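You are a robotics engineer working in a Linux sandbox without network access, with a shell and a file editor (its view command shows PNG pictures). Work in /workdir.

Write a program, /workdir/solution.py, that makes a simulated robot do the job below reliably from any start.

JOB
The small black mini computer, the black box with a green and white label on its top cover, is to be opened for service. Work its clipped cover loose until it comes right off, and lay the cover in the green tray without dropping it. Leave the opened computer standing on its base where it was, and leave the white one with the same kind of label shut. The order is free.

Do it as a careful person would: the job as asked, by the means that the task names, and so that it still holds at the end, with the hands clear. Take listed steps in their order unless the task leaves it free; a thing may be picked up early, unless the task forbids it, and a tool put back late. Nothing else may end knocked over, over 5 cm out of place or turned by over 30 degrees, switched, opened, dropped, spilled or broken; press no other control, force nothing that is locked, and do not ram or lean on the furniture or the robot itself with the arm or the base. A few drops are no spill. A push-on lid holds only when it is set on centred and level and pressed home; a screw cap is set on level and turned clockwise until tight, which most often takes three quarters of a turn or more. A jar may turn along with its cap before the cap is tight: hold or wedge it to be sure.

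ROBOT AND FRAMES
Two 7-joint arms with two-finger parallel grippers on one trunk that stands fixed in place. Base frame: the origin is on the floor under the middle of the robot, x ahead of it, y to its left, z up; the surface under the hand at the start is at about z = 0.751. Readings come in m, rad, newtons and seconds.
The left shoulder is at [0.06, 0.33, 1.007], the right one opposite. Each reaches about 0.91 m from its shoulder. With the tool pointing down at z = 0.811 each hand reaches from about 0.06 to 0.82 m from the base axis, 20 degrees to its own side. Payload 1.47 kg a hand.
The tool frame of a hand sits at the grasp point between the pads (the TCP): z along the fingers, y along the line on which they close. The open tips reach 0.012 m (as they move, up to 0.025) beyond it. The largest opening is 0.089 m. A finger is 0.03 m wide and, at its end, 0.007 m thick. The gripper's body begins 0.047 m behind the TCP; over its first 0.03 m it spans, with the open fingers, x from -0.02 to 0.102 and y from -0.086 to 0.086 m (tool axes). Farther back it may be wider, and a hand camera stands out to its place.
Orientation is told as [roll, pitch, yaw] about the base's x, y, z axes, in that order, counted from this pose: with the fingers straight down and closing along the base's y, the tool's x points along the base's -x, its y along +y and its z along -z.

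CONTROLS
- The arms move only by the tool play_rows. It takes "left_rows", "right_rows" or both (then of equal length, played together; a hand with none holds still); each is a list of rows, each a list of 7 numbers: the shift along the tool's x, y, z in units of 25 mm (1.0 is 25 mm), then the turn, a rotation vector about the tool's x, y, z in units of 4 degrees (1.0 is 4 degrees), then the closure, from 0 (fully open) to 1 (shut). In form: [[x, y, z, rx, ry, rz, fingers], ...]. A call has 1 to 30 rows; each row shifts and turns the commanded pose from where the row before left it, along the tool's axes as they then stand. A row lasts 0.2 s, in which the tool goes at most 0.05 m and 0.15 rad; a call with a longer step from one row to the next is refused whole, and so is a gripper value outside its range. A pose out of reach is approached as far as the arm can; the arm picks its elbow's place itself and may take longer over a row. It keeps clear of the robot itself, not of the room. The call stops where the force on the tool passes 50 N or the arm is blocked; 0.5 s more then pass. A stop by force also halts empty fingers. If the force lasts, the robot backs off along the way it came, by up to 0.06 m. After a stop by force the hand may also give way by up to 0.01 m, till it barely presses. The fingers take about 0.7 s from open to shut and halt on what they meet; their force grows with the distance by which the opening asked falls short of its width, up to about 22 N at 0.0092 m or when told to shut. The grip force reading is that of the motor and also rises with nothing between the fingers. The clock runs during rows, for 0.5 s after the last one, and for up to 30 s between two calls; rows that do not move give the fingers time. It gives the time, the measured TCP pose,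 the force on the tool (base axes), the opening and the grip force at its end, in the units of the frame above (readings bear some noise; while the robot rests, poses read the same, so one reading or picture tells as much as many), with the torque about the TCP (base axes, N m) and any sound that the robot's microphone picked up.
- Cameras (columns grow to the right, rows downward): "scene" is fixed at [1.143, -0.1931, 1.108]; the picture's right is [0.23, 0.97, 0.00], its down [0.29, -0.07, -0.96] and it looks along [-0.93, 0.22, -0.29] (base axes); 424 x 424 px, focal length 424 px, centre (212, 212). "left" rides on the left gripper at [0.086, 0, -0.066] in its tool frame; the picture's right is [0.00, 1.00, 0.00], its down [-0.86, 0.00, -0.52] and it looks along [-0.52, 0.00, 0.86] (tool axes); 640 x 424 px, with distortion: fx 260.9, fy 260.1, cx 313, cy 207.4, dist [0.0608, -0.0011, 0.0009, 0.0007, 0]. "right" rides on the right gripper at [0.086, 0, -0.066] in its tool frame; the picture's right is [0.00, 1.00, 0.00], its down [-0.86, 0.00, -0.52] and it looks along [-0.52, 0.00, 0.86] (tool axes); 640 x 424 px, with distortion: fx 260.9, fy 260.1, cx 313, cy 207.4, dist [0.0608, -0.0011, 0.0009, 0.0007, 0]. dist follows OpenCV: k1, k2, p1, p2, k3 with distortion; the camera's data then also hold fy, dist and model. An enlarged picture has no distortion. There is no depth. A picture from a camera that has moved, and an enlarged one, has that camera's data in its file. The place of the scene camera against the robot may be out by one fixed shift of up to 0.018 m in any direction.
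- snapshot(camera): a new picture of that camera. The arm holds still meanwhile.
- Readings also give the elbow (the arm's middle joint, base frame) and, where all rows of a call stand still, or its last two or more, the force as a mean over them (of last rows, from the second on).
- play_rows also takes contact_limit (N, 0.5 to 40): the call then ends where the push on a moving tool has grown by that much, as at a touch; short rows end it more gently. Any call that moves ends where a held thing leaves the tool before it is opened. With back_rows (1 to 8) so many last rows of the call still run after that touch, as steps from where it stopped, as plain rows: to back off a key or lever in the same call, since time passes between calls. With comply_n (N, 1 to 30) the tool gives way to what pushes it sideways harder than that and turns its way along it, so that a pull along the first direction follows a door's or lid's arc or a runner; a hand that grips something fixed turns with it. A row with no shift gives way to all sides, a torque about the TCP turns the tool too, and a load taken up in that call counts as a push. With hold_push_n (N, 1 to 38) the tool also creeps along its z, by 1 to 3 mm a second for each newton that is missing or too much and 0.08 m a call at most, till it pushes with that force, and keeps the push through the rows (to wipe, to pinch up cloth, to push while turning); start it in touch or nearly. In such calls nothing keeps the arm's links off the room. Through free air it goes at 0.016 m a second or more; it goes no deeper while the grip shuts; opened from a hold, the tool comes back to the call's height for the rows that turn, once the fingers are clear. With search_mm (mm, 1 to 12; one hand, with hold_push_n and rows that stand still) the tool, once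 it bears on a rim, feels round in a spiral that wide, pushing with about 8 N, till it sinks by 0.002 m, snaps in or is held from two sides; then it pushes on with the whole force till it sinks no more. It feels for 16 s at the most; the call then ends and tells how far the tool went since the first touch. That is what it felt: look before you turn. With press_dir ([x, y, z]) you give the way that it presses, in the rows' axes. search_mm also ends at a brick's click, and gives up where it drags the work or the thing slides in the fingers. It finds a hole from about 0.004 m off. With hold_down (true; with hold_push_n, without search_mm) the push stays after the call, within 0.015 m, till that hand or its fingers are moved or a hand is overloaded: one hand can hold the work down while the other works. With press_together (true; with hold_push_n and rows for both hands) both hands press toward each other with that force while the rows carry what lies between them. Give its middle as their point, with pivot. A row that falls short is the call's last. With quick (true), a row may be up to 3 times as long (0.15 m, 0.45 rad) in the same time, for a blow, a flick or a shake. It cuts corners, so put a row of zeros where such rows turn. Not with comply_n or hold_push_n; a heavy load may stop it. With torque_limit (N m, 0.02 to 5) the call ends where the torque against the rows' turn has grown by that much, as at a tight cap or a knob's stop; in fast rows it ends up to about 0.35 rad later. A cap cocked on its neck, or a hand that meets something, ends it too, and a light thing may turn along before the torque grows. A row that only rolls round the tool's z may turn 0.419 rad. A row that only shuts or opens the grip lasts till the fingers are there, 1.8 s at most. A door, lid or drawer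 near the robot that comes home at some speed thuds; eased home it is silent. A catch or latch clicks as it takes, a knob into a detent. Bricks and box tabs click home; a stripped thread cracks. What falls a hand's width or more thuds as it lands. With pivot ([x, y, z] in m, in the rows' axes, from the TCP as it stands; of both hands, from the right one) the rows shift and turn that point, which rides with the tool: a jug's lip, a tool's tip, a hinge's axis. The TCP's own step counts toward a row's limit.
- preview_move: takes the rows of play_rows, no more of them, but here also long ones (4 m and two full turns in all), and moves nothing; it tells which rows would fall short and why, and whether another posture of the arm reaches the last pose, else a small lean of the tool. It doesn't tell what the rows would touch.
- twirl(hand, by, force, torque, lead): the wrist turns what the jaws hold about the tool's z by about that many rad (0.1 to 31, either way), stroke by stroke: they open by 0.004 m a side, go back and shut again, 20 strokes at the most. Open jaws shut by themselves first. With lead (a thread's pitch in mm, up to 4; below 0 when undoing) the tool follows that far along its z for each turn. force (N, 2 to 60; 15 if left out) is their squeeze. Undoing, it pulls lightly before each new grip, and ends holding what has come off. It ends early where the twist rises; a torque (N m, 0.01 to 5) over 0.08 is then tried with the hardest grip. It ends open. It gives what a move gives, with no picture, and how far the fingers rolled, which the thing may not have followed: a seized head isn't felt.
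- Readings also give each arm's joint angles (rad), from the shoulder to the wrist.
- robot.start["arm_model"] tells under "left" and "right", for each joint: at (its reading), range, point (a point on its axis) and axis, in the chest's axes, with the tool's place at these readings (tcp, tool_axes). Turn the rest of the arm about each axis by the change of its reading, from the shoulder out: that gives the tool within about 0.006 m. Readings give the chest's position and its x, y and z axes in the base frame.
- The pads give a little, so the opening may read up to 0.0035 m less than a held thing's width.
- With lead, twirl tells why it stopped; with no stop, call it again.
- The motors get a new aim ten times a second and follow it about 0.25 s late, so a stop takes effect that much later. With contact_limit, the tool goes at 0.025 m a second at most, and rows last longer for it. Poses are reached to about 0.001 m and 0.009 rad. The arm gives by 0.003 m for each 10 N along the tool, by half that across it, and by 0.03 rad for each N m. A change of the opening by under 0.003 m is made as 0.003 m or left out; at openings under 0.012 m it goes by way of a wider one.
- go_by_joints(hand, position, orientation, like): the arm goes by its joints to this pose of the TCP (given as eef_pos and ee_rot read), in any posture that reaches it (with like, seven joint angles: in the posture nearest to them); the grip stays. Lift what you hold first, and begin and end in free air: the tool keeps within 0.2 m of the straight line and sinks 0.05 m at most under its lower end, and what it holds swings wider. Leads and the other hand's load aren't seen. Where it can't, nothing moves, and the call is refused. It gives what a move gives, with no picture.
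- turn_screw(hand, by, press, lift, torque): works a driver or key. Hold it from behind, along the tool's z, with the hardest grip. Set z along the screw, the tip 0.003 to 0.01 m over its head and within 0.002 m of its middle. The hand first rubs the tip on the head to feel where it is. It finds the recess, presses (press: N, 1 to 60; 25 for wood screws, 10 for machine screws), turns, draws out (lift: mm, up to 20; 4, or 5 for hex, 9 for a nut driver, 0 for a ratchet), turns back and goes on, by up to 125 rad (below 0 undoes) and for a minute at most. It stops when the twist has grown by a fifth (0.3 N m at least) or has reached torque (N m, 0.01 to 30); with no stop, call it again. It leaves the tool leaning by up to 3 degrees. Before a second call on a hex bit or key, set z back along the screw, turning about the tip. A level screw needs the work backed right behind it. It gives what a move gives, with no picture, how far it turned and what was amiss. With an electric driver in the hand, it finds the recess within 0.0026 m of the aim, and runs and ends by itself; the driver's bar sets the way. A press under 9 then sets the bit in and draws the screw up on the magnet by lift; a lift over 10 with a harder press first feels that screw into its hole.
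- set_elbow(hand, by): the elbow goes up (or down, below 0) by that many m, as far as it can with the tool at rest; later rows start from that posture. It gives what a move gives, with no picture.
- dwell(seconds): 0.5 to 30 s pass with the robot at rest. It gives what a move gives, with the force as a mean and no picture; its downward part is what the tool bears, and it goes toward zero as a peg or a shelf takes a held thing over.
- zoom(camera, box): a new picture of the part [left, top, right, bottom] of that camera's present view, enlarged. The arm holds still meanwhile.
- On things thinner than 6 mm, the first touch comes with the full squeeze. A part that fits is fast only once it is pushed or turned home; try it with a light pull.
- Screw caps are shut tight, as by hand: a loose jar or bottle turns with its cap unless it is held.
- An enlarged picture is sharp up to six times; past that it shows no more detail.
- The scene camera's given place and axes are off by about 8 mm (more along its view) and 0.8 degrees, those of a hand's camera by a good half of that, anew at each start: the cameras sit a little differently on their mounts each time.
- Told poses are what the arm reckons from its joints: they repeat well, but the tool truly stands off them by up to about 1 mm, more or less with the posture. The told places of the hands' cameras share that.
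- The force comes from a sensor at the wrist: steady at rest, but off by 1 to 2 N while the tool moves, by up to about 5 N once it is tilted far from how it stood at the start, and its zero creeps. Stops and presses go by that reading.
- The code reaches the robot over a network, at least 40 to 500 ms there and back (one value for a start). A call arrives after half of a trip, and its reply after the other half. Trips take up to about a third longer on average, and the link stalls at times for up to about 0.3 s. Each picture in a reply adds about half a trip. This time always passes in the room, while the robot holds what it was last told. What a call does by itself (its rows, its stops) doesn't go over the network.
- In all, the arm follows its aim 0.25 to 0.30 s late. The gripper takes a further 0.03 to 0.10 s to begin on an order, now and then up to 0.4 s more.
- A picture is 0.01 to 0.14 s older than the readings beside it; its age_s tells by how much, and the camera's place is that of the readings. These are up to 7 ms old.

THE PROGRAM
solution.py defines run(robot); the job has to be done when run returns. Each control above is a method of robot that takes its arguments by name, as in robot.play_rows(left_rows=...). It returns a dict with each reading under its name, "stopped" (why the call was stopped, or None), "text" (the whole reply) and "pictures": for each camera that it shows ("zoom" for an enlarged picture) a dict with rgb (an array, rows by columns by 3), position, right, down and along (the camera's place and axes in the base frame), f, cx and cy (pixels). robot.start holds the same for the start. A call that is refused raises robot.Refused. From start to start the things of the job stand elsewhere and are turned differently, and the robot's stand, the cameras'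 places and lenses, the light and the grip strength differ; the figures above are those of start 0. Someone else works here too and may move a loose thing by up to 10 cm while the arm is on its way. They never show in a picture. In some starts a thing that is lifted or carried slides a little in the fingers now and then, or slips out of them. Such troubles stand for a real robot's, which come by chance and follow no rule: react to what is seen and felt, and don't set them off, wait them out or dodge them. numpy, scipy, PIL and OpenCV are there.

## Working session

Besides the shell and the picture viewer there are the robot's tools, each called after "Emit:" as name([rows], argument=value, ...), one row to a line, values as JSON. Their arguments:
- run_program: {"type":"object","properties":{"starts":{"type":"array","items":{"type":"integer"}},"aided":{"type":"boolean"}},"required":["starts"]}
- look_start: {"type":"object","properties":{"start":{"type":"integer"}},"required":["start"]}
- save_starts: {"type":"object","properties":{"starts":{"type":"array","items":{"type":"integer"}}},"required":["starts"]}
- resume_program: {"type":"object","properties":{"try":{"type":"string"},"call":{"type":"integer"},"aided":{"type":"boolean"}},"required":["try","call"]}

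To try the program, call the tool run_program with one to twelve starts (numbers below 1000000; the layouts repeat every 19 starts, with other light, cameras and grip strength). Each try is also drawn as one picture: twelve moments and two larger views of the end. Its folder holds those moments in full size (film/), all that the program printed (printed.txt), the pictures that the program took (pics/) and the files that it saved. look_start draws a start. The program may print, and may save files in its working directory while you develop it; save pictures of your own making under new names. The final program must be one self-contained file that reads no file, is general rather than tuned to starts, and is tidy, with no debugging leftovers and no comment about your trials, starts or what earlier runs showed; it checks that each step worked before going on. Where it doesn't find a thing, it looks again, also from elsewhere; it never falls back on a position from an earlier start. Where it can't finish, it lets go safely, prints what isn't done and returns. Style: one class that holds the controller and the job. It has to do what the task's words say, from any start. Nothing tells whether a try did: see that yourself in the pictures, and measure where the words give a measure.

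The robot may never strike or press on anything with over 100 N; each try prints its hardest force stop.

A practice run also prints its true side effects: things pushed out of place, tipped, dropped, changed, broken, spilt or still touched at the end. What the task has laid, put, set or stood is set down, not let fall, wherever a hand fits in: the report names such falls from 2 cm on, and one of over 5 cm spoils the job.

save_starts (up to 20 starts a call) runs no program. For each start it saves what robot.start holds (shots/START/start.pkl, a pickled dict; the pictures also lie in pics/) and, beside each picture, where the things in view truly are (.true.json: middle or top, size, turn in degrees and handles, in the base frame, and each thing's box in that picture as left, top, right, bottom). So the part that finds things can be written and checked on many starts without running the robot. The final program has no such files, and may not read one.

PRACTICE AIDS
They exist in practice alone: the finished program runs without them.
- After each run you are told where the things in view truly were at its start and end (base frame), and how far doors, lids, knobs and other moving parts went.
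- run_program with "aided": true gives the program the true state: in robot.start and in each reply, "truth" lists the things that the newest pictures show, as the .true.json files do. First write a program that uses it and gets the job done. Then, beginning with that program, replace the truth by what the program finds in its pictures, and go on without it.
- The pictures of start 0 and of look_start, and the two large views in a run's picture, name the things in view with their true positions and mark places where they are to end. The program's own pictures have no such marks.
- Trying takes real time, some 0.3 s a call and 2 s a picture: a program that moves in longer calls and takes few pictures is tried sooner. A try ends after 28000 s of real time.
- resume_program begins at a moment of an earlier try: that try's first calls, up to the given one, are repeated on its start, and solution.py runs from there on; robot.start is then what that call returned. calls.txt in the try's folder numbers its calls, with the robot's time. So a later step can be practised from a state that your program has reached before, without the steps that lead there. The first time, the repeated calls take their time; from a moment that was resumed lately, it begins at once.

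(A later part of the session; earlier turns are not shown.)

```bash
cd /workdir && cat dev/main.py
```

```text
"""Open the black mini computer and lay its cover in the green tray.

The computer is too light to stay put under a pull, and too low for a finger to
take its base alone on the desk. So the left hand lifts it by the cover, the
right hand clamps the base from the side, and the left hand pulls the cover off,
lays it in the tray, takes the base over and sets it back in its place.

Poses are 4 x 4 matrices in the base frame. A part's frame lies in the middle of
its top, with x toward the ports and z up. Lengths are in m, angles in degrees.
"""
from itertools import chain

import cv2
import numpy as np
from numpy.lib.stride_tricks import sliding_window_view
from scipy.optimize import least_squares
from scipy.spatial.transform import Rotation

LEFT, RIGHT = "left", "right"
SHOULDER = {LEFT: np.array([0.06, 0.33, 1.007]), RIGHT: np.array([0.06, -0.33, 1.007])}
TOOL_AT_ZERO = np.diag([-1.0, 1.0, -1.0])                # tool axes at roll, pitch, yaw 0
FINGERS_DOWN = np.diag([1.0, -1.0, -1.0, 1.0])           # camera toward x
FINGERS_LEVEL = np.array([[0, 0, 1, 0], [0, -1, 0, 0], [1, 0, 0, 0], [0, 0, 0, 1]], float)
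FULL_OPENING = 0.089
FINGER_HALF_WIDTH = 0.015
SQUEEZE = 0.044             # opening asked for a firm grip on either part
SHUT_REACH = 0.025          # of the fingertips beyond the TCP, when shut
GRIP_REACH = 0.020          # the same, with a part between them
ARM_LENGTH = 0.695          # from the shoulder to the wrist
HAND_LENGTH = 0.25          # from the wrist to the TCP
TOP_POSTURE = [0.3, 0.1, 0.0, 1.7, 0.0, 1.3, 0.3]        # left arm, camera on the far side
SIDE_POSTURE = [0.0, 0.6, -0.2, 2.0, 2.5, 1.3, -2.7]     # right arm, wrist above a level hand

DESK_GUESS = 0.751
BOX_HEIGHT = 0.027          # computer with its cover
HALF_LENGTH = 0.047
TRAY_SIDE, TRAY_HEIGHT, TRAY_FLOOR = 0.150, 0.028, 0.002

# A part's look: patches (x0, x1, y0, y1, z, colour) to find it by, and rectangles
# (x0, x1, y0, y1, z, colour weights, sides) whose edges give its exact pose.
BLACK, WHITE, TEAL = (60, 60, 58), (215, 215, 200), (60, 135, 110)
BOARD, METAL = (40, 105, 65), (190, 190, 185)
RED_PLANE, TEAL_PLANE = (1, 0, 0), (-1.6, 2, 0)
COVER = {
    "name": "cover", "height": 0.009, "width": 0.064, "grip_depth": 0.009,
    "find_z": 0.0, "likeness": 0.68,
    "patches": [(-0.044, 0.044, -0.028, 0.028, 0.0, BLACK),
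                (-0.0285, -0.0132, -0.0124, 0.0146, 0.0, WHITE),
                (-0.0132, 0.0315, -0.0124, 0.0146, 0.0, TEAL)],
    "edges": [(-0.0285, -0.0132, -0.0124, 0.0146, 0.0, RED_PLANE, "xXyY"),
              (-0.0132, 0.0315, -0.0124, 0.0146, 0.0, TEAL_PLANE, "XyY")],
}
BASE = {
    "name": "base", "height": 0.022, "width": 0.062, "grip_depth": 0.012,
    "find_z": -0.010, "likeness": 0.50,
    "patches": [(-0.046, 0.024, -0.031, 0.031, 0.0, BLACK),
                (-0.041, 0.034, -0.020, 0.026, -0.014, BOARD),
                (0.0035, 0.0135, -0.0052, 0.0098, -0.013, BLACK),
                (0.0243, 0.040, 0.005, 0.0203, -0.0015, METAL),
                (0.0286, 0.037, -0.0197, -0.0047, -0.0065, METAL),
                (-0.0158, -0.0008, -0.0052, 0.0098, -0.012, METAL),
                (-0.0372, -0.0254, -0.0165, -0.0045, -0.013, METAL)],
    "edges": [(0.0243, 0.040, 0.005, 0.0203, -0.0015, RED_PLANE, "xy"),
              (0.0286, 0.038, -0.0197, -0.0047, -0.0065, RED_PLANE, "xyY"),
              (-0.0158, -0.0008, -0.0052, 0.0098, -0.012, RED_PLANE, "xXyY"),
              (-0.0372, -0.0254, -0.0165, -0.0045, -0.013, RED_PLANE, "xXyY")],
}

CLAMP_DROP = 0.012          # of the right fingers' upper edge under the cover's top
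CLAMP_SETBACK = 0.022       # of the right TCP from the computer's middle
CLAMP_SKEW = 25.0           # between the right hand and its arm's plane
STANDBY = 0.11              # how far the right hand draws back from the clamp
ARMS_APART = 0.22           # the least berth between the left hand and the right arm's plane
WORK_HEIGHT = 0.127         # of the cover's top over the desk, while both hands work
CARRY_HEIGHT = 0.16         # of the left TCP, on the way to the tray
TRAVEL_HEIGHT = 0.31        # over the desk, clear of tall things
LOOK_HEIGHT = 0.06          # of the TCP over a part, for a close look
VANTAGES = [(0.50, 0.20), (0.45, -0.05), (0.62, 0.15), (0.50, 0.45), (0.35, 0.15)]
SHARED_REACH = (0.55, 0.10), (0.68, 0.22)       # corners of the area where the hands can meet
ATTEMPTS = 6                # at each step


class Job:
    """The controller of both arms, their cameras, and the steps of the job."""

    def __init__(self, robot):
        self.robot = robot
        self.state = robot.start
        self.closure = {LEFT: 0.0, RIGHT: 0.0}
        self.camera_shift = np.zeros(3)     # left camera's mounting error, tool axes
        self.desk = DESK_GUESS
        self.home = None                    # where the closed computer stood
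        self.station = None                 # where the two hands meet
        self.tray = None                    # middle of the tray, x and y
        self.last_seen = {}                 # pose of each part, by name
        self.load = None                    # the part in the left hand
        self.grasp = None                   # its pose in the left tool frame
        self.hindered = 0                   # grips in a row that something was in the way of

    # ---------------------------------------------------------------- geometry

    @staticmethod
    def frame(position=(0, 0, 0), yaw=0.0, pitch=0.0):
        pose = np.eye(4)
        pose[:3, :3] = Rotation.from_euler("yz", [pitch, yaw], degrees=True).as_matrix()
        pose[:3, 3] = position
        return pose

    @staticmethod
    def apply(pose, points):
        return np.asarray(points) @ pose[:3, :3].T + pose[:3, 3]

    @staticmethod
    def bearing(vector):
        return np.degrees(np.arctan2(vector[1], vector[0]))

    @staticmethod
    def tilt(pose):
        return np.degrees(np.arccos(min(1.0, abs(pose[2, 2]))))

    @staticmethod
    def apart(a, b):
        """Distance and angle between two poses."""
        angle = Rotation.from_matrix(a[:3, :3].T @ b[:3, :3]).magnitude()
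        return np.linalg.norm(a[:3, 3] - b[:3, 3]), np.degrees(angle)

    def levelled(self, pose):
        return self.frame(pose[:3, 3], self.bearing(pose[:3, 0]))

    def raised(self, pose, by):
        return self.frame((0, 0, by)) @ pose

    def within_reach(self, pose):
        """The left tool pose, leant outward about its closing line as far as the arm needs."""
        for lean in range(35):
            leant = pose @ self.frame(pitch=lean)
            wrist = self.apply(leant, (0, 0, -HAND_LENGTH))
            if np.linalg.norm(wrist - SHOULDER[LEFT]) < ARM_LENGTH:
                break
        return leant

    def from_above(self, part_pose, height, along=0.0, turn=0.0):
        """Left tool pose over a part, closing across it, the camera over the part's x."""
        return self.within_reach(part_pose @ self.frame((along, 0, height), turn) @ FINGERS_DOWN)

    def from_side(self, back=0.0, swing=0.0):
        """Right tool pose: back from the clamp and swung to the right about the shoulder."""
        offset = self.frame((-CLAMP_SETBACK - back, 0, -CLAMP_DROP - FINGER_HALF_WIDTH))
        turn = self.frame(SHOULDER[RIGHT], -swing) @ self.frame(-SHOULDER[RIGHT])
        return turn @ self.station @ offset @ FINGERS_LEVEL

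    def at_rest(self):
        """Left tool pose high over the desk."""
        return self.frame((*VANTAGES[0], self.desk + TRAVEL_HEIGHT)) @ FINGERS_DOWN

    def line(self, start, goal, step):
        """Poses from start to goal, a row apart."""
        distance, angle = self.apart(start, goal)
        turn = Rotation.from_matrix(start[:3, :3].T @ goal[:3, :3]).as_rotvec()
        poses = []
        for share in np.linspace(0, 1, int(max(distance / step, angle / 7)) + 2)[1:]:
            poses.append(self.frame(start[:3, 3] + share * (goal[:3, 3] - start[:3, 3])))
            poses[-1][:3, :3] = start[:3, :3] @ Rotation.from_rotvec(share * turn).as_matrix()
        return poses

    def facing(self, part_pose, direction):
        """The part's frame, turned end for end if that brings its x nearer to direction."""
        ahead = self.frame(yaw=direction)[:3, 0]
        return part_pose if part_pose[:3, 0] @ ahead >= 0 else part_pose @ self.frame(yaw=180)

    # ------------------------------------------------------------------ vision

    @staticmethod
    def project(picture, points):
        ray = np.asarray(points) - picture["position"]
        depth = np.maximum(ray @ picture["along"], 1e-3)
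        x, y = ray @ picture["right"] / depth, ray @ picture["down"] / depth
        k1, k2, p1, p2, k3 = picture.get("dist", np.zeros(5))
        r2 = np.minimum(x * x + y * y, 9.0)
        radial = 1 + r2 * (k1 + r2 * (k2 + r2 * k3))
        u = x * radial + 2 * p1 * x * y + p2 * (r2 + 2 * x * x)
        v = y * radial + p1 * (r2 + 2 * y * y) + 2 * p2 * x * y
        return np.stack([picture["f"] * u + picture["cx"] - 0.5,
                         picture.get("fy", picture["f"]) * v + picture["cy"] - 0.5], -1)

    def sample(self, picture, image, points):
        """The image's values at a two-dimensional grid of points in space; 0 outside."""
        pixels = np.clip(self.project(picture, points), -10, 10000).astype(np.float32)
        return cv2.remap(image.astype(np.float32), pixels, None, cv2.INTER_LINEAR)

    @staticmethod
    def grid(middle, half, z, step):
        ticks = step * np.arange(-round(half / step), round(half / step) + 1)
        x, y = np.meshgrid(middle[0] + ticks, middle[1] + ticks, indexing="ij")
        return np.stack([x, y, np.full_like(x, z)], -1)

    @staticmethod
    def features(rgb):
        """Brightness and greenness; the latter counts for more, since glare changes it little."""
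        red, green = np.sqrt(rgb[..., 0] + 10), np.sqrt(rgb[..., 1] + 10)
        return [red + green, 6 * (green - red)]

    @staticmethod
    def draw(part, points):
        """The part's colours at these points of its own frame, and the points on its surface."""
        x, y = points[..., 0], points[..., 1]
        drawing, surface = np.zeros(points.shape, np.float32), points.copy()
        for x0, x1, y0, y1, z, colour in part["patches"]:
            inside = (x0 <= x) & (x < x1) & (y0 <= y) & (y < y1)
            drawing[inside], surface[inside, 2] = colour, z
        return drawing, surface

    def resemblance(self, picture, part, pose):
        """Correlation between the picture and the part's look at this pose."""
        drawing, surface = self.draw(part, self.grid((0, 0), 0.05, 0.0, 0.001))
        view = self.sample(picture, picture["rgb"], self.apply(pose, surface))
        seen, drawn = (np.concatenate([plane - plane.mean() for plane in self.features(pixels)])
                       for pixels in (view[drawing.any(-1)], drawing[drawing.any(-1)]))
        return seen @ drawn / np.sqrt((seen @ seen) * (drawn @ drawn) + 1e-9)

    def candidates(self, picture, part, expected, half):
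        """Level poses within half of the expected one that resemble the part, best first."""
        z = expected[2, 3]
        points = self.grid(expected[:2, 3], half + 0.05, z + part["find_z"], 0.002)
        view = self.features(self.sample(picture, picture["rgb"], points))
        window = self.grid((0, 0), 0.056, 0.0, 0.002)
        best = np.full(points.shape[:2], -1.0, np.float32)
        best_yaw = np.zeros_like(best)
        for yaw in range(0, 360, 10):
            drawing, _ = self.draw(part, self.apply(self.frame(yaw=-yaw), window))
            mask = drawing.any(-1).astype(np.float32)
            product = spread = norm = 0.0
            for seen, drawn in zip(view, self.features(drawing)):
                drawn = (drawn - drawn[mask > 0].mean()) * mask
                product += cv2.filter2D(seen, -1, drawn)
                spread += (cv2.filter2D(seen * seen, -1, mask)
                           - cv2.filter2D(seen, -1, mask) ** 2 / mask.sum())
                norm += (drawn ** 2).sum()
            score = product / np.sqrt(norm * np.maximum(spread, 0.05 * norm))
            best_yaw[score > best] = yaw
            best = np.maximum(best, score)
        peaks = (best == cv2.dilate(best, np.ones((15, 15), np.uint8))) & (best > 0.45)
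        order = sorted(zip(*np.nonzero(peaks)), key=lambda at: -best[at])
        return [self.frame((*points[at][:2], z), best_yaw[at]) for at in order[:4]]

    @staticmethod
    def outline(part):
        """Points on the part's edges, their outward normals and their colour weights."""
        points, normals, weights = [], [], []
        for x0, x1, y0, y1, z, colour, sides in part["edges"]:
            ends = {"x": ((x0, y0), (x0, y1), (-1, 0)), "X": ((x1, y0), (x1, y1), (1, 0)),
                    "y": ((x0, y0), (x1, y0), (0, -1)), "Y": ((x0, y1), (x1, y1), (0, 1))}
            for side in sides:
                a, b, normal = map(np.array, ends[side])
                count = max(4, round(np.linalg.norm(b - a) / 0.003))
                for share in np.linspace(0.15, 0.85, count):
                    points.append([*(a + share * (b - a)), z])
                    normals.append([*normal, 0])
                    weights.append(colour)
        return np.array(points), np.array(normals, float), np.array(weights, float)

    def refine(self, picture, part, pose):
        """Fit the pose to the part's edges; None if too few of them agree with it."""
        points, normals, weights = self.outline(part)
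        image = cv2.GaussianBlur(picture["rgb"].astype(np.float32), (0, 0), 0.7)
        guess, rows = pose, np.arange(len(points))
        for span in (0.006, 0.004, 0.002, 0.0015):
            steps = np.arange(-span - 0.0006, span + 0.00361, 0.0001)
            probes = points[:, None] + normals[:, None] * steps[:, None]
            colours = self.sample(picture, image, self.apply(pose, probes))
            profile = (colours * weights[:, None]).sum(-1)
            # An edge is a fall over 1.2 mm that, unlike the print on a label, lasts for 3 mm more.
            beyond = sliding_window_view(profile[:, 12:], 31, axis=1)
            fall = profile[:, :-42] - (beyond[..., 0] + beyond.max(-1)) / 2
            at = fall.argmax(1)
            clear = fall[rows, at] > np.maximum(3.0, 0.2 * np.median(fall[rows, at]))
            if clear.mean() < 0.6:
                return None
            rays = self.apply(pose, probes[rows, at + 6]) - picture["position"]

            def misses(trial):
                inverse = np.linalg.inv(trial)
                eye, way = self.apply(inverse, picture["position"]), rays @ inverse[:3, :3].T
                hits = eye + way * ((points[:, 2] - eye[2]) / way[:, 2])[:, None]
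                return ((hits - points) * normals).sum(1)

            def changed(change):
                step = self.frame(change[:3])
                step[:3, :3] = Rotation.from_rotvec(change[3:]).as_matrix()
                return guess @ step
< truncated lines 291-458 >
    def survey(self):
        """Pictures from one vantage after another, each with the place that it looks down on."""
        for x, y in VANTAGES:
            heading = self.bearing((x, y) - SHOULDER[LEFT][:2])
            view = self.frame((x, y, self.desk + TRAVEL_HEIGHT), heading, -20)
            goal = self.from_above(view, 0.0)
            self.play(LEFT, self.rows(LEFT, self.route(goal, TRAVEL_HEIGHT), 0.04))
            yield self.look(LEFT), (x + 0.05, y)

    def close_look(self, part, guess):
        """Hover over the part, following it if it lies elsewhere; its pose, or None."""
        for _ in range(4):
            over = self.at_least(self.facing(self.levelled(guess), 15), BOX_HEIGHT)
            goal = self.from_above(over, LOOK_HEIGHT)
            far = self.apart(self.tool(LEFT), goal)[0] > 0.12
            self.travel(goal, TRAVEL_HEIGHT if far else 0.0)
            pose = self.locate(self.look(LEFT), part, guess, 0.12)
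            if pose is None:
                return None
            distance, angle = self.apart(self.levelled(pose), self.levelled(guess))
            if distance < 0.015 and angle < 10:
                return pose
            guess = pose
        return None

    def find(self, part, height):
        """Pose of a part on the desk, its top about that high; the left hand ends over it."""
        last = self.last_seen.get(part["name"])
        if last is not None:
            last = self.raised(self.levelled(last), self.desk + height - last[2, 3])
        sightings = (self.spot(picture, part, at, height) for picture, at in self.survey())
        for guess in chain([last], sightings):
            pose = None if guess is None else self.close_look(part, guess)
            if pose is not None:
                return pose
        raise RuntimeError(f"the {part['name']} is nowhere to be seen")

    def calibrate(self, cover):
        """Learn the left camera's mounting error and the desk's height from the closed computer."""
        over = self.facing(self.levelled(cover), 15)
        factors, places = [], []
        for turn in (80, -80, 0):
            self.move(LEFT, self.from_above(over, LOOK_HEIGHT, turn=turn))
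            cover = self.locate(self.look(LEFT), COVER, cover, 0.03)
            if cover is None:
                raise RuntimeError("the cover went out of sight")
            factors.extend(np.c_[np.eye(2), -self.tool(LEFT)[:2, :2]])
            places.extend(cover[:2, 3])
        solution = np.linalg.lstsq(factors, places, rcond=None)[0]
        if np.abs(factors @ solution - places).max() > 0.002:
            raise RuntimeError("the views of the cover disagree")
        self.camera_shift[:2] += solution[2:]

        over[:3, 3] = *solution[:2], cover[2, 3]
        self.grip(LEFT, 0.0)
        self.move(LEFT, self.from_above(over, SHUT_REACH + 0.02))
        touched = self.feel(LEFT, self.from_above(over, SHUT_REACH - 0.02))
        top = self.tool(LEFT)[2, 3] - SHUT_REACH
        self.move(LEFT, self.from_above(over, LOOK_HEIGHT))
        self.grip(LEFT, FULL_OPENING)
        if not touched:
            raise RuntimeError("the cover was not felt where it was seen")
        self.camera_shift[2] += cover[2, 3] - top
        self.desk = top - BOX_HEIGHT

    def find_tray(self):
        """Measure the tray's place from close by, looking past any load in the left hand."""
        sightings = (self.locate_tray(picture, LEFT, at, 0.3) for picture, at in self.survey())
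        for guess in chain([self.tray], sightings):
            for _ in range(3):
                if guess is None:
                    break
                self.tray = guess
                self.travel(self.from_above(self.in_tray(), CARRY_HEIGHT, -0.035), CARRY_HEIGHT)
                guess = self.locate_tray(self.look(LEFT), LEFT, self.tray, 0.12)
                if guess is not None and np.linalg.norm(guess - self.tray) < 0.025:
                    self.tray = guess
                    return
        raise RuntimeError("the tray is nowhere to be seen")

    def in_tray(self):
        """The cover's pose in the middle of the tray, in line with the left arm."""
        heading = self.bearing(self.tray - SHOULDER[LEFT][:2])
        return self.frame((*self.tray, self.desk + TRAY_FLOOR + COVER["height"]), heading)

    # ---------------------------------------------------------------- handling

    def take(self, part, pose, along=0.0):
        """Grip the part across its sides with the left hand, which hovers over it."""
        self.grip(LEFT, part["width"] + 0.012)
        pose = pose if self.tilt(pose) > 4 else self.levelled(pose)
        over, height = self.facing(pose, 15), GRIP_REACH - part["grip_depth"]
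        self.move(LEFT, self.from_above(self.at_least(over, BOX_HEIGHT), height + 0.032, along))
        if self.feel(LEFT, self.from_above(over, height, along), 4.0):
            self.hindered += 1
        else:
            self.squeeze(LEFT, part)
        if not self.holding(LEFT):
            self.let_go(part)
            raise RuntimeError(f"the fingers missed the {part['name']}")
        self.load, self.grasp = part, self.in_fingers(pose)
        self.check_grasp()

    def in_fingers(self, pose):
        """A held part's pose in the left tool frame, centred and squared by the pads."""
        seen = FINGERS_DOWN @ np.linalg.inv(self.tool(LEFT)) @ pose
        pitch = np.degrees(np.arctan2(seen[0, 2], seen[2, 2]))
        squared = self.frame((seen[0, 3], 0, seen[2, 3]), pitch=pitch)
        return FINGERS_DOWN @ squared @ self.frame(yaw=180 * (seen[0, 0] < 0))

    def check_grasp(self):
        """Make sure of the left hand's load, and measure it anew if it has slid."""
        if not self.holding(LEFT):
            raise RuntimeError(f"the {self.load['name']} has slipped out of the hand")
        pose = self.locate(self.look(LEFT), self.load, self.tool(LEFT) @ self.grasp, 0.03)
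        if pose is not None:
            distance, angle = self.apart(self.in_fingers(pose), self.grasp)
            if distance > 0.004 or angle > 3:
                self.grasp = self.in_fingers(pose)

    def carrying(self, part_pose):
        """Left tool pose that puts the load at this pose, the camera over its x."""
        return part_pose @ np.linalg.inv(self.facing(self.grasp, 0))

    def let_go(self, part):
        self.grip(LEFT, part["width"] + 0.010)
        self.load = None
        self.move(LEFT, self.tool(LEFT) @ self.frame((0, 0, -0.05)))

    def set_down(self, place, clearance):
        """Lower the load until it stands at place, feeling the last stretch, and let go."""
        part = self.load
        for height in (clearance + 0.03, clearance):
            self.check_grasp()
            goal = self.within_reach(self.carrying(place))
            resting = goal @ self.grasp
            sag = HALF_LENGTH * np.sin(np.radians(self.tilt(resting)))
            goal = self.raised(goal, place[2, 3] - resting[2, 3] + sag)
            across = self.tool(LEFT)[2, 3] - self.desk
            self.move(LEFT, *self.route(self.raised(goal, height), across))
        touched = self.feel(LEFT, self.raised(goal, -0.012))
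        if not self.holding(LEFT):
            raise RuntimeError(f"the {part['name']} has slipped out of the hand")
        if not touched or self.tool(LEFT)[2, 3] > goal[2, 3] + 0.012:
            self.move(LEFT, self.raised(goal, clearance + 0.03))
            raise RuntimeError(f"the {part['name']} did not come down on its place")
        self.last_seen[part["name"]] = place
        self.let_go(part)

    def set_home(self, pose):
        self.home = self.levelled(pose)
        place = np.clip(pose[:2, 3], *SHARED_REACH)
        heading = self.bearing(place - SHOULDER[RIGHT][:2]) + CLAMP_SKEW
        self.station = self.frame((*place, self.desk + WORK_HEIGHT), heading)

    def lift(self):
        """Raise the load to working height, the first stretch with a limit on the pull."""
        part = self.load
        if self.feel(LEFT, self.at_least(self.tool(LEFT), 0.06), 15.0):
            self.let_go(part)
            self.hindered += 1
            raise RuntimeError(f"the {part['name']} did not come up with the hand")
        self.hindered = 0
        self.move(LEFT, self.at_least(self.tool(LEFT), WORK_HEIGHT + 0.011), step=0.015)

    def grip_place(self, span):
        """Where to take a part along its length: in the middle, or if hindered near an end."""
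        return (0.0, -span, span)[self.hindered % 3]

    def pick_up(self, part):
        """Find a part that lies loose on the desk, and lift it."""
        self.clear_right(35)
        self.take(part, self.find(part, part["height"]), self.grip_place(0.03))
        self.lift()

    def clamp(self):
        """Hold the computer at the station and close the right hand on its base."""
        self.grip(RIGHT, FULL_OPENING)
        self.move(LEFT, *self.route(self.carrying(self.station), 0.0))
        self.swing_right(0)
        self.check_grasp()
        self.move(LEFT, self.carrying(self.station))
        self.move(RIGHT, self.from_side(0.045))
        if self.feel(RIGHT, self.from_side(), 5.0):
            self.swing_right(0)
            raise RuntimeError("the right hand met something on its way to the base")
        self.squeeze(RIGHT, BASE)

    def look_at_clamp(self, part):
        """Bring the right hand's load to the station; the part's pose there, or None."""
        expected = self.raised(self.station, BASE["height"] - BOX_HEIGHT if part is BASE else 0.0)
        goal = self.from_above(self.station, LOOK_HEIGHT)
        self.move(LEFT, *self.route(goal, WORK_HEIGHT + LOOK_HEIGHT))
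        if self.apart(self.tool(RIGHT), self.from_side())[0] > 0.01:
            self.swing_right(0)
            self.move(RIGHT, self.from_side(), step=0.02)
        return self.locate(self.look(LEFT), part, expected, 0.04)

    # ------------------------------------------------------------------- steps

    def get_ready(self):
        """Find the computer and bring both arms into their working postures."""
        if self.home is None:
            for hand in (LEFT, RIGHT):
                picture = self.look(hand)
                self.spot(picture, COVER, (0.55, 0.1), BOX_HEIGHT)
                tray = self.locate_tray(picture, hand, (0.55, 0.0), 0.4)
                self.tray = self.tray if tray is None else tray
            for hand in (LEFT, RIGHT):
                self.move(hand, self.at_least(self.tool(hand), TRAVEL_HEIGHT))
            self.jump(LEFT, self.at_rest(), (0, 0, 180), TOP_POSTURE)
        cover = self.find(COVER, BOX_HEIGHT)
        self.set_home(cover)
        self.calibrate(cover)
        self.set_home(cover)
        aside = self.raised(self.from_side(STANDBY, 25), 0.10)
        self.jump(RIGHT, aside, (0, 90, self.bearing(aside[:3, 2]) + 180), SIDE_POSTURE)

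    def take_cover_off(self):
        if not self.holding(RIGHT):
            if not self.holding(LEFT):
                self.clear_right(25)
                cover = self.find(COVER, BOX_HEIGHT)
                if self.grasp is None:
                    self.set_home(cover)
                self.take(COVER, cover, self.grip_place(0.018))
            self.lift()
            self.clamp()
            if not self.holding(RIGHT):
                self.check_grasp()
                return      # no base under the cover: they have come apart already
        elif not self.holding(LEFT):
            cover = self.look_at_clamp(COVER)
            if cover is None:
                if self.look_at_clamp(BASE) is None:
                    raise RuntimeError("the right hand's load is not recognised")
                return      # the cover is off already
            self.take(COVER, cover)
        self.move(LEFT, self.raised(self.tool(LEFT), 0.022), step=0.002)
        self.check_grasp()
        if not self.holding(RIGHT):
            raise RuntimeError("the base has slipped out of the right hand")
        self.move(LEFT, self.raised(self.tool(LEFT), 0.02))

    def lay_cover(self):
        if not self.holding(LEFT):
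            self.pick_up(COVER)
        self.find_tray()
        self.set_down(self.in_tray(), TRAY_HEIGHT + 0.008)
        cover = self.find(COVER, COVER["height"])
        self.find_tray()
        if self.apart(cover, self.in_tray())[0] > 0.04 or self.tilt(cover) > 8:
            raise RuntimeError("the cover does not lie flat in the tray")

    def set_base_back(self):
        if self.holding(RIGHT):
            if not self.holding(LEFT):
                base = self.look_at_clamp(BASE)
                if base is None:
                    raise RuntimeError("the base is not seen in the right hand")
                clamp = self.apply(np.linalg.inv(self.facing(base, 15)), self.tool(RIGHT)[:3, 3])
                self.take(BASE, base, clamp[0] + GRIP_REACH + FINGER_HALF_WIDTH + 0.005)
            self.grip(RIGHT, FULL_OPENING)
        elif not self.holding(LEFT):
            self.pick_up(BASE)
        self.clear_right(25)
        place = self.raised(self.home, BASE["height"] - BOX_HEIGHT)
        self.set_down(place @ self.frame(yaw=180 * (self.grasp[0, 0] < 0)), 0.022)
        distance, angle = self.apart(self.find(BASE, BASE["height"]), place)
        if distance > 0.015 or angle > 10:
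            raise RuntimeError("the computer does not stand where it stood")

    def empty_hand(self, hand):
        """If the hand still holds something, set it down on the spot, feeling for the desk."""
        if self.holding(hand):
            self.feel(hand, self.raised(self.tool(hand), self.desk - self.tool(hand)[2, 3]))
            self.grip(hand, self.opening(hand) + 0.010)
            self.move(hand, self.raised(self.tool(hand), 0.06))

    def clear_hands(self):
        for hand in (LEFT, RIGHT):
            self.empty_hand(hand)
        self.travel(self.at_rest(), TRAVEL_HEIGHT)
        self.move(RIGHT, self.at_least(self.tool(RIGHT), 0.20))

    def attempt(self, step, *arguments):
        """Try a step until it works, each time from the state that the last try left."""
        for _ in range(ATTEMPTS):
            try:
                self.state = self.robot.dwell(seconds=0.5)
                step(*arguments)
                return True
            except (RuntimeError, self.robot.Refused) as trouble:
                print(f"Trouble in {step.__name__}: {trouble}")
        return False

    def run(self):
        opened = self.attempt(self.get_ready) and self.attempt(self.take_cover_off)
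        laid = opened and self.attempt(self.lay_cover)
        back = opened and self.attempt(self.empty_hand, LEFT) and self.attempt(self.set_base_back)
        clear = self.attempt(self.clear_hands)
        for done, task in ((opened, "take the cover off"), (laid, "lay the cover in the tray"),
                           (back, "set the opened computer back"), (clear, "clear the hands")):
            print("Done:" if done else "Not done:", task)


def run(robot):
    Job(robot).run()
```

```bash
cd /workdir && sed -n 288,460p dev/main.py; cat dev/mk.sh; cat dev/wrap.py
```

```text
                step = self.frame(change[:3])
                step[:3, :3] = Rotation.from_rotvec(change[3:]).as_matrix()
                return guess @ step

            fit = least_squares(
                lambda change: np.r_[misses(changed(change))[clear] / 0.0003, change[3:5] / 0.1],
                np.zeros(6), loss="soft_l1", x_scale=[1, 1, 1, 20, 20, 20])
            pose = changed(fit.x)
        agree = clear & (np.abs(misses(pose)) < 0.0007)
        return pose if agree.mean() > 0.75 else None

    def spot(self, picture, part, middle, height):
        """Rough pose of a part on the desk with its top that high, seen from afar; or None."""
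        for pose in self.candidates(picture, part, self.frame((*middle, self.desk + height)), 0.35):
            if self.resemblance(picture, part, pose) > part["likeness"]:
                self.last_seen[part["name"]] = pose
                return pose
        return None

    def locate(self, picture, part, expected, half):
        """Exact pose of a part seen from close by, within half of the expected one; or None."""
        for guess in self.candidates(picture, part, expected, half) + [expected]:
            pose = self.refine(picture, part, guess)
            if pose is not None and self.resemblance(picture, part, pose) > part["likeness"]:
                self.last_seen[part["name"]] = pose
                return pose
        return None

    def unhidden(self, picture, hand):
        """1 where the picture shows the room, 0 where the hand or its load may hide it."""
        inner = self.opening(hand) / 2 - 0.003
        boxes = [((-0.019, 0.019), (side * inner, side * (inner + 0.024)), (-0.05, 0.024))
                 for side in (-1, 1)]
        boxes.append(((-0.03, 0.03), (-0.09, 0.09), (-0.06, -0.015)))
        if self.holding(hand):
            boxes.append((self.grasp[0, 3] + [-0.05, 0.05], (-0.035, 0.035), (0.010, 0.020)))
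        mask = np.ones(picture["rgb"].shape[:2], np.uint8)
        for box in boxes:
            corners = np.stack(np.meshgrid(*box), -1).reshape(-1, 3)
            pixels = self.project(picture, self.apply(self.tool(hand), corners))
            cv2.fillConvexPoly(mask, cv2.convexHull(pixels.astype(np.int32)), 0)
        return mask

    def locate_tray(self, picture, hand, middle, half):
        """x and y of the square that green pixels fill best, in doubt the nearest; or None."""
        image = cv2.GaussianBlur(picture["rgb"].astype(np.float32), (0, 0), 1)
        red, green, blue = cv2.split(image)
        is_green = (green > 1.2 * red + 2) & (green > 1.15 * blue)
        points = self.grid(middle, half + TRAY_SIDE, self.desk + 0.8 * TRAY_HEIGHT, 0.003)
        shown = self.unhidden(picture, hand)
        votes = self.sample(picture, shown * (2.0 * is_green - 1), points)
        window = self.grid((0, 0), 0.75 * TRAY_SIDE, 0.0, 0.003)
        remoteness = 0.03 * np.linalg.norm(points[..., :2] - middle, axis=-1) / half
        best, place = 0.13, None
        for yaw in range(0, 90, 5):
            square = np.abs(self.apply(self.frame(yaw=yaw), window)).max(-1) < TRAY_SIDE / 2
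            score = cv2.filter2D(votes, -1, (square / square.sum()).astype(np.float32)) - remoteness
            if score.max() > best:
                best, place = score.max(), points[score > score.max() - 0.002].mean(0)[:2]
        return place

    def look(self, hand):
        picture = dict(self.robot.snapshot(camera=hand)["pictures"][hand])
        if hand == LEFT:
            picture["position"] = picture["position"] + self.tool(LEFT)[:3, :3] @ self.camera_shift
        return picture

    # ------------------------------------------------------------------ motion

    def tool(self, hand):
        pose = self.frame(self.state[hand + "_eef_pos"])
        turn = Rotation.from_euler("xyz", self.state[hand + "_ee_rot"])
        pose[:3, :3] = turn.as_matrix() @ TOOL_AT_ZERO
        return pose

    def opening(self, hand):
        return self.state[hand + "_grip_width"]

    def holding(self, hand):
        return self.closure[hand] > 0.4 and 0.055 < self.opening(hand) < 0.072

    def rows(self, hand, goals, step):
        rows, now = [], self.tool(hand)
        for goal in goals:
            for pose in self.line(now, goal, step):
                change = np.linalg.inv(now) @ pose
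                turn = Rotation.from_matrix(change[:3, :3]).as_rotvec(degrees=True)
                rows.append(np.r_[change[:3, 3] / 0.025, turn / 4, self.closure[hand]].tolist())
                now = pose
        return rows

    def play(self, hand, rows, **options):
        """Play the rows; tell why they were stopped, or None."""
        for first in range(0, len(rows), 30):
            options[hand + "_rows"] = rows[first:first + 30]
            self.state = self.robot.play_rows(**options)
            if self.state["stopped"]:
                break
        return self.state["stopped"]

    def confirm(self, hand, goal):
        """Make sure that the hand has arrived, giving a lagging arm a moment more."""
        if not self.state["stopped"] and self.apart(self.tool(hand), goal)[0] > 0.003:
            self.state = self.robot.dwell(seconds=0.5)
        distance, angle = self.apart(self.tool(hand), goal)
        if self.state["stopped"] or distance > 0.006 or angle > 3:
            reason = self.state["stopped"] or "it fell short"
            raise RuntimeError(f"the {hand} hand did not get there: {reason}")

    def move(self, hand, *goals, step=0.04):
        self.play(hand, self.rows(hand, goals, step))
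        self.confirm(hand, goals[-1])

    def feel(self, hand, goal, limit=3.0):
        """Creep toward the goal; True if a touch ended the move."""
        return bool(self.play(hand, self.rows(hand, [goal], 0.003), contact_limit=limit))

    def jump(self, hand, goal, angles, posture):
        self.state = self.robot.go_by_joints(hand=hand, position=goal[:3, 3].tolist(), like=posture,
                                             orientation=np.radians(angles).tolist())
        self.confirm(hand, goal)

    def grip(self, hand, opening):
        self.closure[hand] = float(np.clip(1 - opening / FULL_OPENING, 0, 1))
        self.play(hand, [[0] * 6 + [self.closure[hand]]] * 2)

    def squeeze(self, hand, part):
        """Close on the part in two stages, so that no finger knocks against it."""
        self.grip(hand, part["width"] + 0.004)
        self.grip(hand, SQUEEZE)

    def at_least(self, pose, height):
        """The pose, raised if need be to that height over the desk."""
        return self.raised(pose, max(0.0, self.desk + height - pose[2, 3]))

    def route(self, goal, height):
        """Poses that take the left hand up, across at that height over the desk, and down."""
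        corners = [self.at_least(pose, height) for pose in (self.tool(LEFT), goal)]
        return [*map(self.within_reach, corners), goal]

    def swung(self):
        """Angle by which the right hand stands aside from the station."""
        return -self.bearing(self.station[:3, :3].T @ self.tool(RIGHT)[:3, 2])

    def swing_right(self, angle):
        """Draw the right hand back to standby and swing it to that angle beside the station."""
        angles = np.linspace(self.swung(), angle, int(abs(self.swung() - angle) / 3) + 2)
        self.move(RIGHT, *[self.from_side(STANDBY, swing) for swing in angles], step=0.03)

    def clear_right(self, angle):
        """Have the right hand at standby, at least that far aside."""
        angle = max(angle, self.swung())
        if self.apart(self.tool(RIGHT), self.from_side(STANDBY, angle))[0] > 0.015:
            self.swing_right(angle)

    def travel(self, goal, height):
        """Take the left hand to the goal, across at that height; a level right hand makes way."""
        route = self.route(goal, height)
        if self.tilt(self.tool(RIGHT)) > 80:
            target = goal[:2, 3] - SHOULDER[RIGHT][:2]
            wrist = self.apply(self.from_side(STANDBY), (0, 0, -HAND_LENGTH)) - SHOULDER[RIGHT]
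            berth = np.degrees(np.arcsin(min(1.0, ARMS_APART / np.linalg.norm(target))))
            for extra in (0, 8, 16, 24):
                self.clear_right(self.bearing(wrist) - self.bearing(target) + berth + extra)
                preview = self.robot.preview_move(left_rows=self.rows(LEFT, route, 1.0)[:30])
                if "other arm" not in preview["text"]:
                    break
        self.move(LEFT, *route)

    # ----------------------------------------------------------------- finding

    def survey(self):
        """Pictures from one vantage after another, each with the place that it looks down on."""
#!/bin/bash
# dev build: main.py + logging wrapper
cd /workdir; cat dev/main.py dev/wrap.py > solution.py


# ---- dev logging
import functools, pickle, traceback
def _instrument():
    log=open('log.txt','w',buffering=1); depth=[0]; n=[0]
    def fmt(v):
        if isinstance(v,np.ndarray) and v.shape==(4,4):
            return '<%s h%.1f t%.1f>'%(' '.join('%.4f'%x for x in v[:3,3]),Job.bearing(v[:3,0]),Job.tilt(v))
        if isinstance(v,dict): return v.get('name','pic')
        if isinstance(v,list): return 'list%d'%len(v)
        if isinstance(v,(np.ndarray,tuple)): return str(np.round(v,4))
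        if isinstance(v,float): return '%.4f'%v
        if callable(v): return 'fn'
        return str(v)[:160]
    def wrap(name):
        f=getattr(Job,name)
        @functools.wraps(f)
        def g(self,*a,**k):
            leaf=name in('spot','play','locate','locate_tray','look','jump')
            if not leaf: print(' '*depth[0]+'>',name,*map(fmt,a),file=log)
            depth[0]+=1
            try: r=f(self,*a,**k)
            except Exception as e:
                print(' '*depth[0]+'!!',name,repr(e)[:300],file=log); raise
            finally: depth[0]-=1
            s=self.state; pre=' '*depth[0]
            if name in('play','jump'):
                ex=[x[:200] for x in s['text'].split('\n') if not x.startswith(('left_','right_','time','chest')) and 'joints allow' not in x and 'as much as was asked' not in x]
                print(pre+name,a[0],fmt(a[1]),'t=%.0f'%s['time'],fmt(self.tool(a[0])),'w',s['left_grip_width'],s['right_grip_width'],'F',s[a[0]+'_force'],'TOUCH' if s['stopped'] else '',*ex,file=log)
            elif name=='look':
                n[0]+=1; pickle.dump((r,self.tool('left'),self.tool('right'),self.camera_shift.copy()),open('look%02d.pkl'%n[0],'wb'))
                cv2.imwrite('look%02d.png'%n[0],r['rgb'][:,:,::-1]); print(pre+'look',a[0],n[0],file=log)
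            elif leaf: print(pre+name,*map(fmt,a[1:]),'->',fmt(r),'%.2f'%self.resemblance(a[0],a[1],r) if name!='locate_tray' and r is not None else '',file=log)
            elif name=='calibrate': print(pre+'= shift',fmt(self.camera_shift),'desk',fmt(self.desk),file=log)
            elif name=='check_grasp': print(pre+'= grasp',fmt(self.grasp),'seen',fmt(self.in_fingers(self.last_seen[self.load['name']])),file=log)
            return r
        setattr(Job,name,g)
    for name in ('play spot locate locate_tray look jump close_look find calibrate find_tray travel pick_up empty_hand take check_grasp let_go set_down lift clamp look_at_clamp get_ready take_cover_off lay_cover set_base_back clear_hands give_up swing_right').split():
        if hasattr(Job,name): wrap(name)
_run=run
def run(robot):
    _instrument(); _run(robot)
```

```bash
cd /workdir && ls runs/023_start36 runs/023_start36/pics runs/023_start36/film | head -150
```

```text
runs/023_start36:
calls.txt
film
film.png
pics
printed.txt
solution.py

runs/023_start36/film:
00_0s.png
01_16s.png
02_37s.png
03_48s.png
04_66s.png
05_83s.png
06_100s.png
07_121s.png
08_144s.png
09_162s.png
10_194s.png
11_221s.png

runs/023_start36/pics:
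000_left.json
000_left.png
000_right.json
000_right.png
000_scene.json
000_scene.png
002_left.json
002_left.png
003_right.json
003_right.png
010_left.json
010_left.png
013_left.json
013_left.png
015_left.json
015_left.png
018_left.json
018_left.png
020_left.json
020_left.png
034_left.json
034_left.png
042_left.json
042_left.png
050_left.json
050_left.png
059_left.json
059_left.png
068_left.json
068_left.png
069_left.json
069_left.png
071_left.json
071_left.png
080_left.json
080_left.png
081_left.json
081_left.png
083_left.json
083_left.png
091_left.json
091_left.png
092_left.json
092_left.png
095_left.json
095_left.png
103_left.json
103_left.png
104_left.json
104_left.png
106_left.json
106_left.png
115_left.json
115_left.png
116_left.json
116_left.png
119_left.json
119_left.png
128_left.json
128_left.png
129_left.json
129_left.png
131_left.json
131_left.png
147_left.json
147_left.png
154_left.json
154_left.png
157_left.json
157_left.png
160_left.json
160_left.png
167_left.json
167_left.png
```

```bash
cd /workdir && cp dev/main.py dev/main_v3.py && dev/mk.sh && python -m py_compile solution.py && echo built
```

```text
built
```

View /workdir/runs/023_start36/film.png

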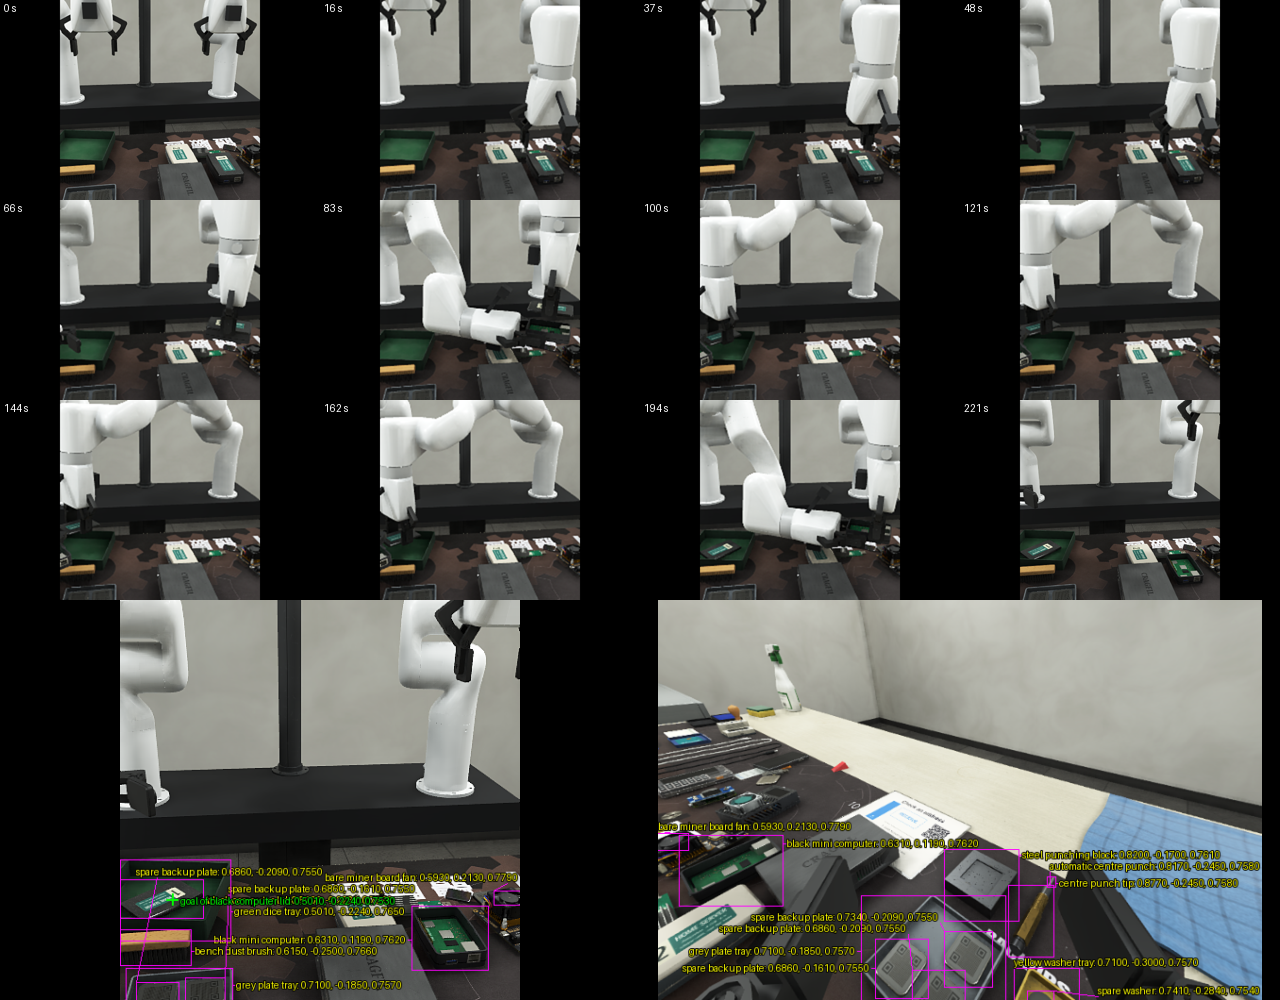

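Emit:
run_program(starts=[36])

```text
start 36: the program ran to its end; ended at 227 s after 143 calls; force stops 0; side effects: none; picture: runs/024_start36/film.png
truly, at the start (base frame, m): black mini computer middle [0.632, 0.12, 0.762], turned 0.0 degrees; black computer lid middle [0.632, 0.12, 0.774], turned 0.0 degrees; green dice tray top [0.501, -0.224, 0.753], turned 169.0 degrees; water can cap middle [0.472, 0.351, 0.926], turned 21.0 degrees; water can middle [0.472, 0.351, 0.841], turned 21.0 degrees; green dice tray middle [0.501, -0.224, 0.765], turned 79.0 degrees; small heat-tinted plate middle [0.527, 0.176, 0.753], turned -30.0 degrees; blued backup plate middle [0.544, 0.216, 0.753], turned 8.0 degrees; bare miner board fan middle [0.593, 0.213, 0.779], turned to 0.0 degrees (shut 0.0, open 360.0); green stick miner middle [0.554, 0.111, 0.759], turned 0.0 degrees; square blank backup plate middle [0.542, 0.256, 0.753], turned 8.0 degrees; bare miner board middle [0.614, 0.213, 0.769], turned 13.0 degrees; red server memory card middle [0.538, 0.025, 0.755], turned -87.0 degrees; white computer lid middle [0.58, 0.027, 0.774], turned 3.0 degrees; bench dust brush middle [0.615, -0.25, 0.766], turned 90.0 degrees; white mini computer middle [0.58, 0.027, 0.762], turned 3.0 degrees
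truly, at the end (base frame, m): black mini computer middle [0.631, 0.12, 0.762], turned 0.0 degrees; black computer lid middle [0.499, -0.226, 0.757], turned -51.0 degrees; green dice tray top [0.501, -0.224, 0.753], turned 169.0 degrees; bench dust brush middle [0.615, -0.25, 0.766], turned 90.0 degrees; spare backup plate middle [0.686, -0.209, 0.755], turned 0.0 degrees; yellow washer tray middle [0.71, -0.3, 0.757], turned 0.0 degrees; spare backup plate middle [0.734, -0.209, 0.755], turned 2.0 degrees; grey plate tray middle [0.71, -0.185, 0.757], turned 0.0 degrees; spare backup plate middle [0.686, -0.161, 0.755], turned 4.0 degrees; spare washer middle [0.741, -0.284, 0.754], turned 85.0 degrees; automatic centre punch middle [0.817, -0.245, 0.758], turned 0.0 degrees; green dice tray middle [0.501, -0.224, 0.765], turned 79.0 degrees; steel punching block middle [0.82, -0.17, 0.761], turned 0.0 degrees; water can middle [0.472, 0.351, 0.841], turned 21.0 degrees; centre punch tip middle [0.877, -0.245, 0.758], slid to -0.0 (shut 0.0, open 0.012); bare miner board fan middle [0.593, 0.213, 0.779], turned to 0.0 degrees (shut 0.0, open 360.0)
truly, parts that move: bare miner board fan turns from 0 (shut) to 360 (open) degrees: 0 at the start, 0 to 0 on the way, 0 at the end; cased miner fan turns from 0 (shut) to 360 (open) degrees: 0 at the start, 0 to 0 on the way, 0 at the end; miner board reset button slides from 0 (shut) to 0 (open) mm: -0 at the start, -0 to -0 on the way, -0 at the end; miner board page button slides from 0 (shut) to 0 (open) mm: -0 at the start, -0 to -0 on the way, -0 at the end; centre punch tip slides from 0 (shut) to 12 (open) mm: -0 at the start, -0 to -0 on the way, -0 at the end
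Trouble in lay_cover: the cover did not come down on its place
Trouble in lay_cover: the cover did not come down on its place
Trouble in lay_cover: the cover did not come down on its place
Trouble in lay_cover: the cover did not come down on its place
Trouble in lay_cover: the cover did not come down on its place
Trouble in lay_cover: the cover did not come down on its place
Done: take the cover off
Not done: lay the cover in the tray
Done: set the opened computer back
Done: clear the hands
```

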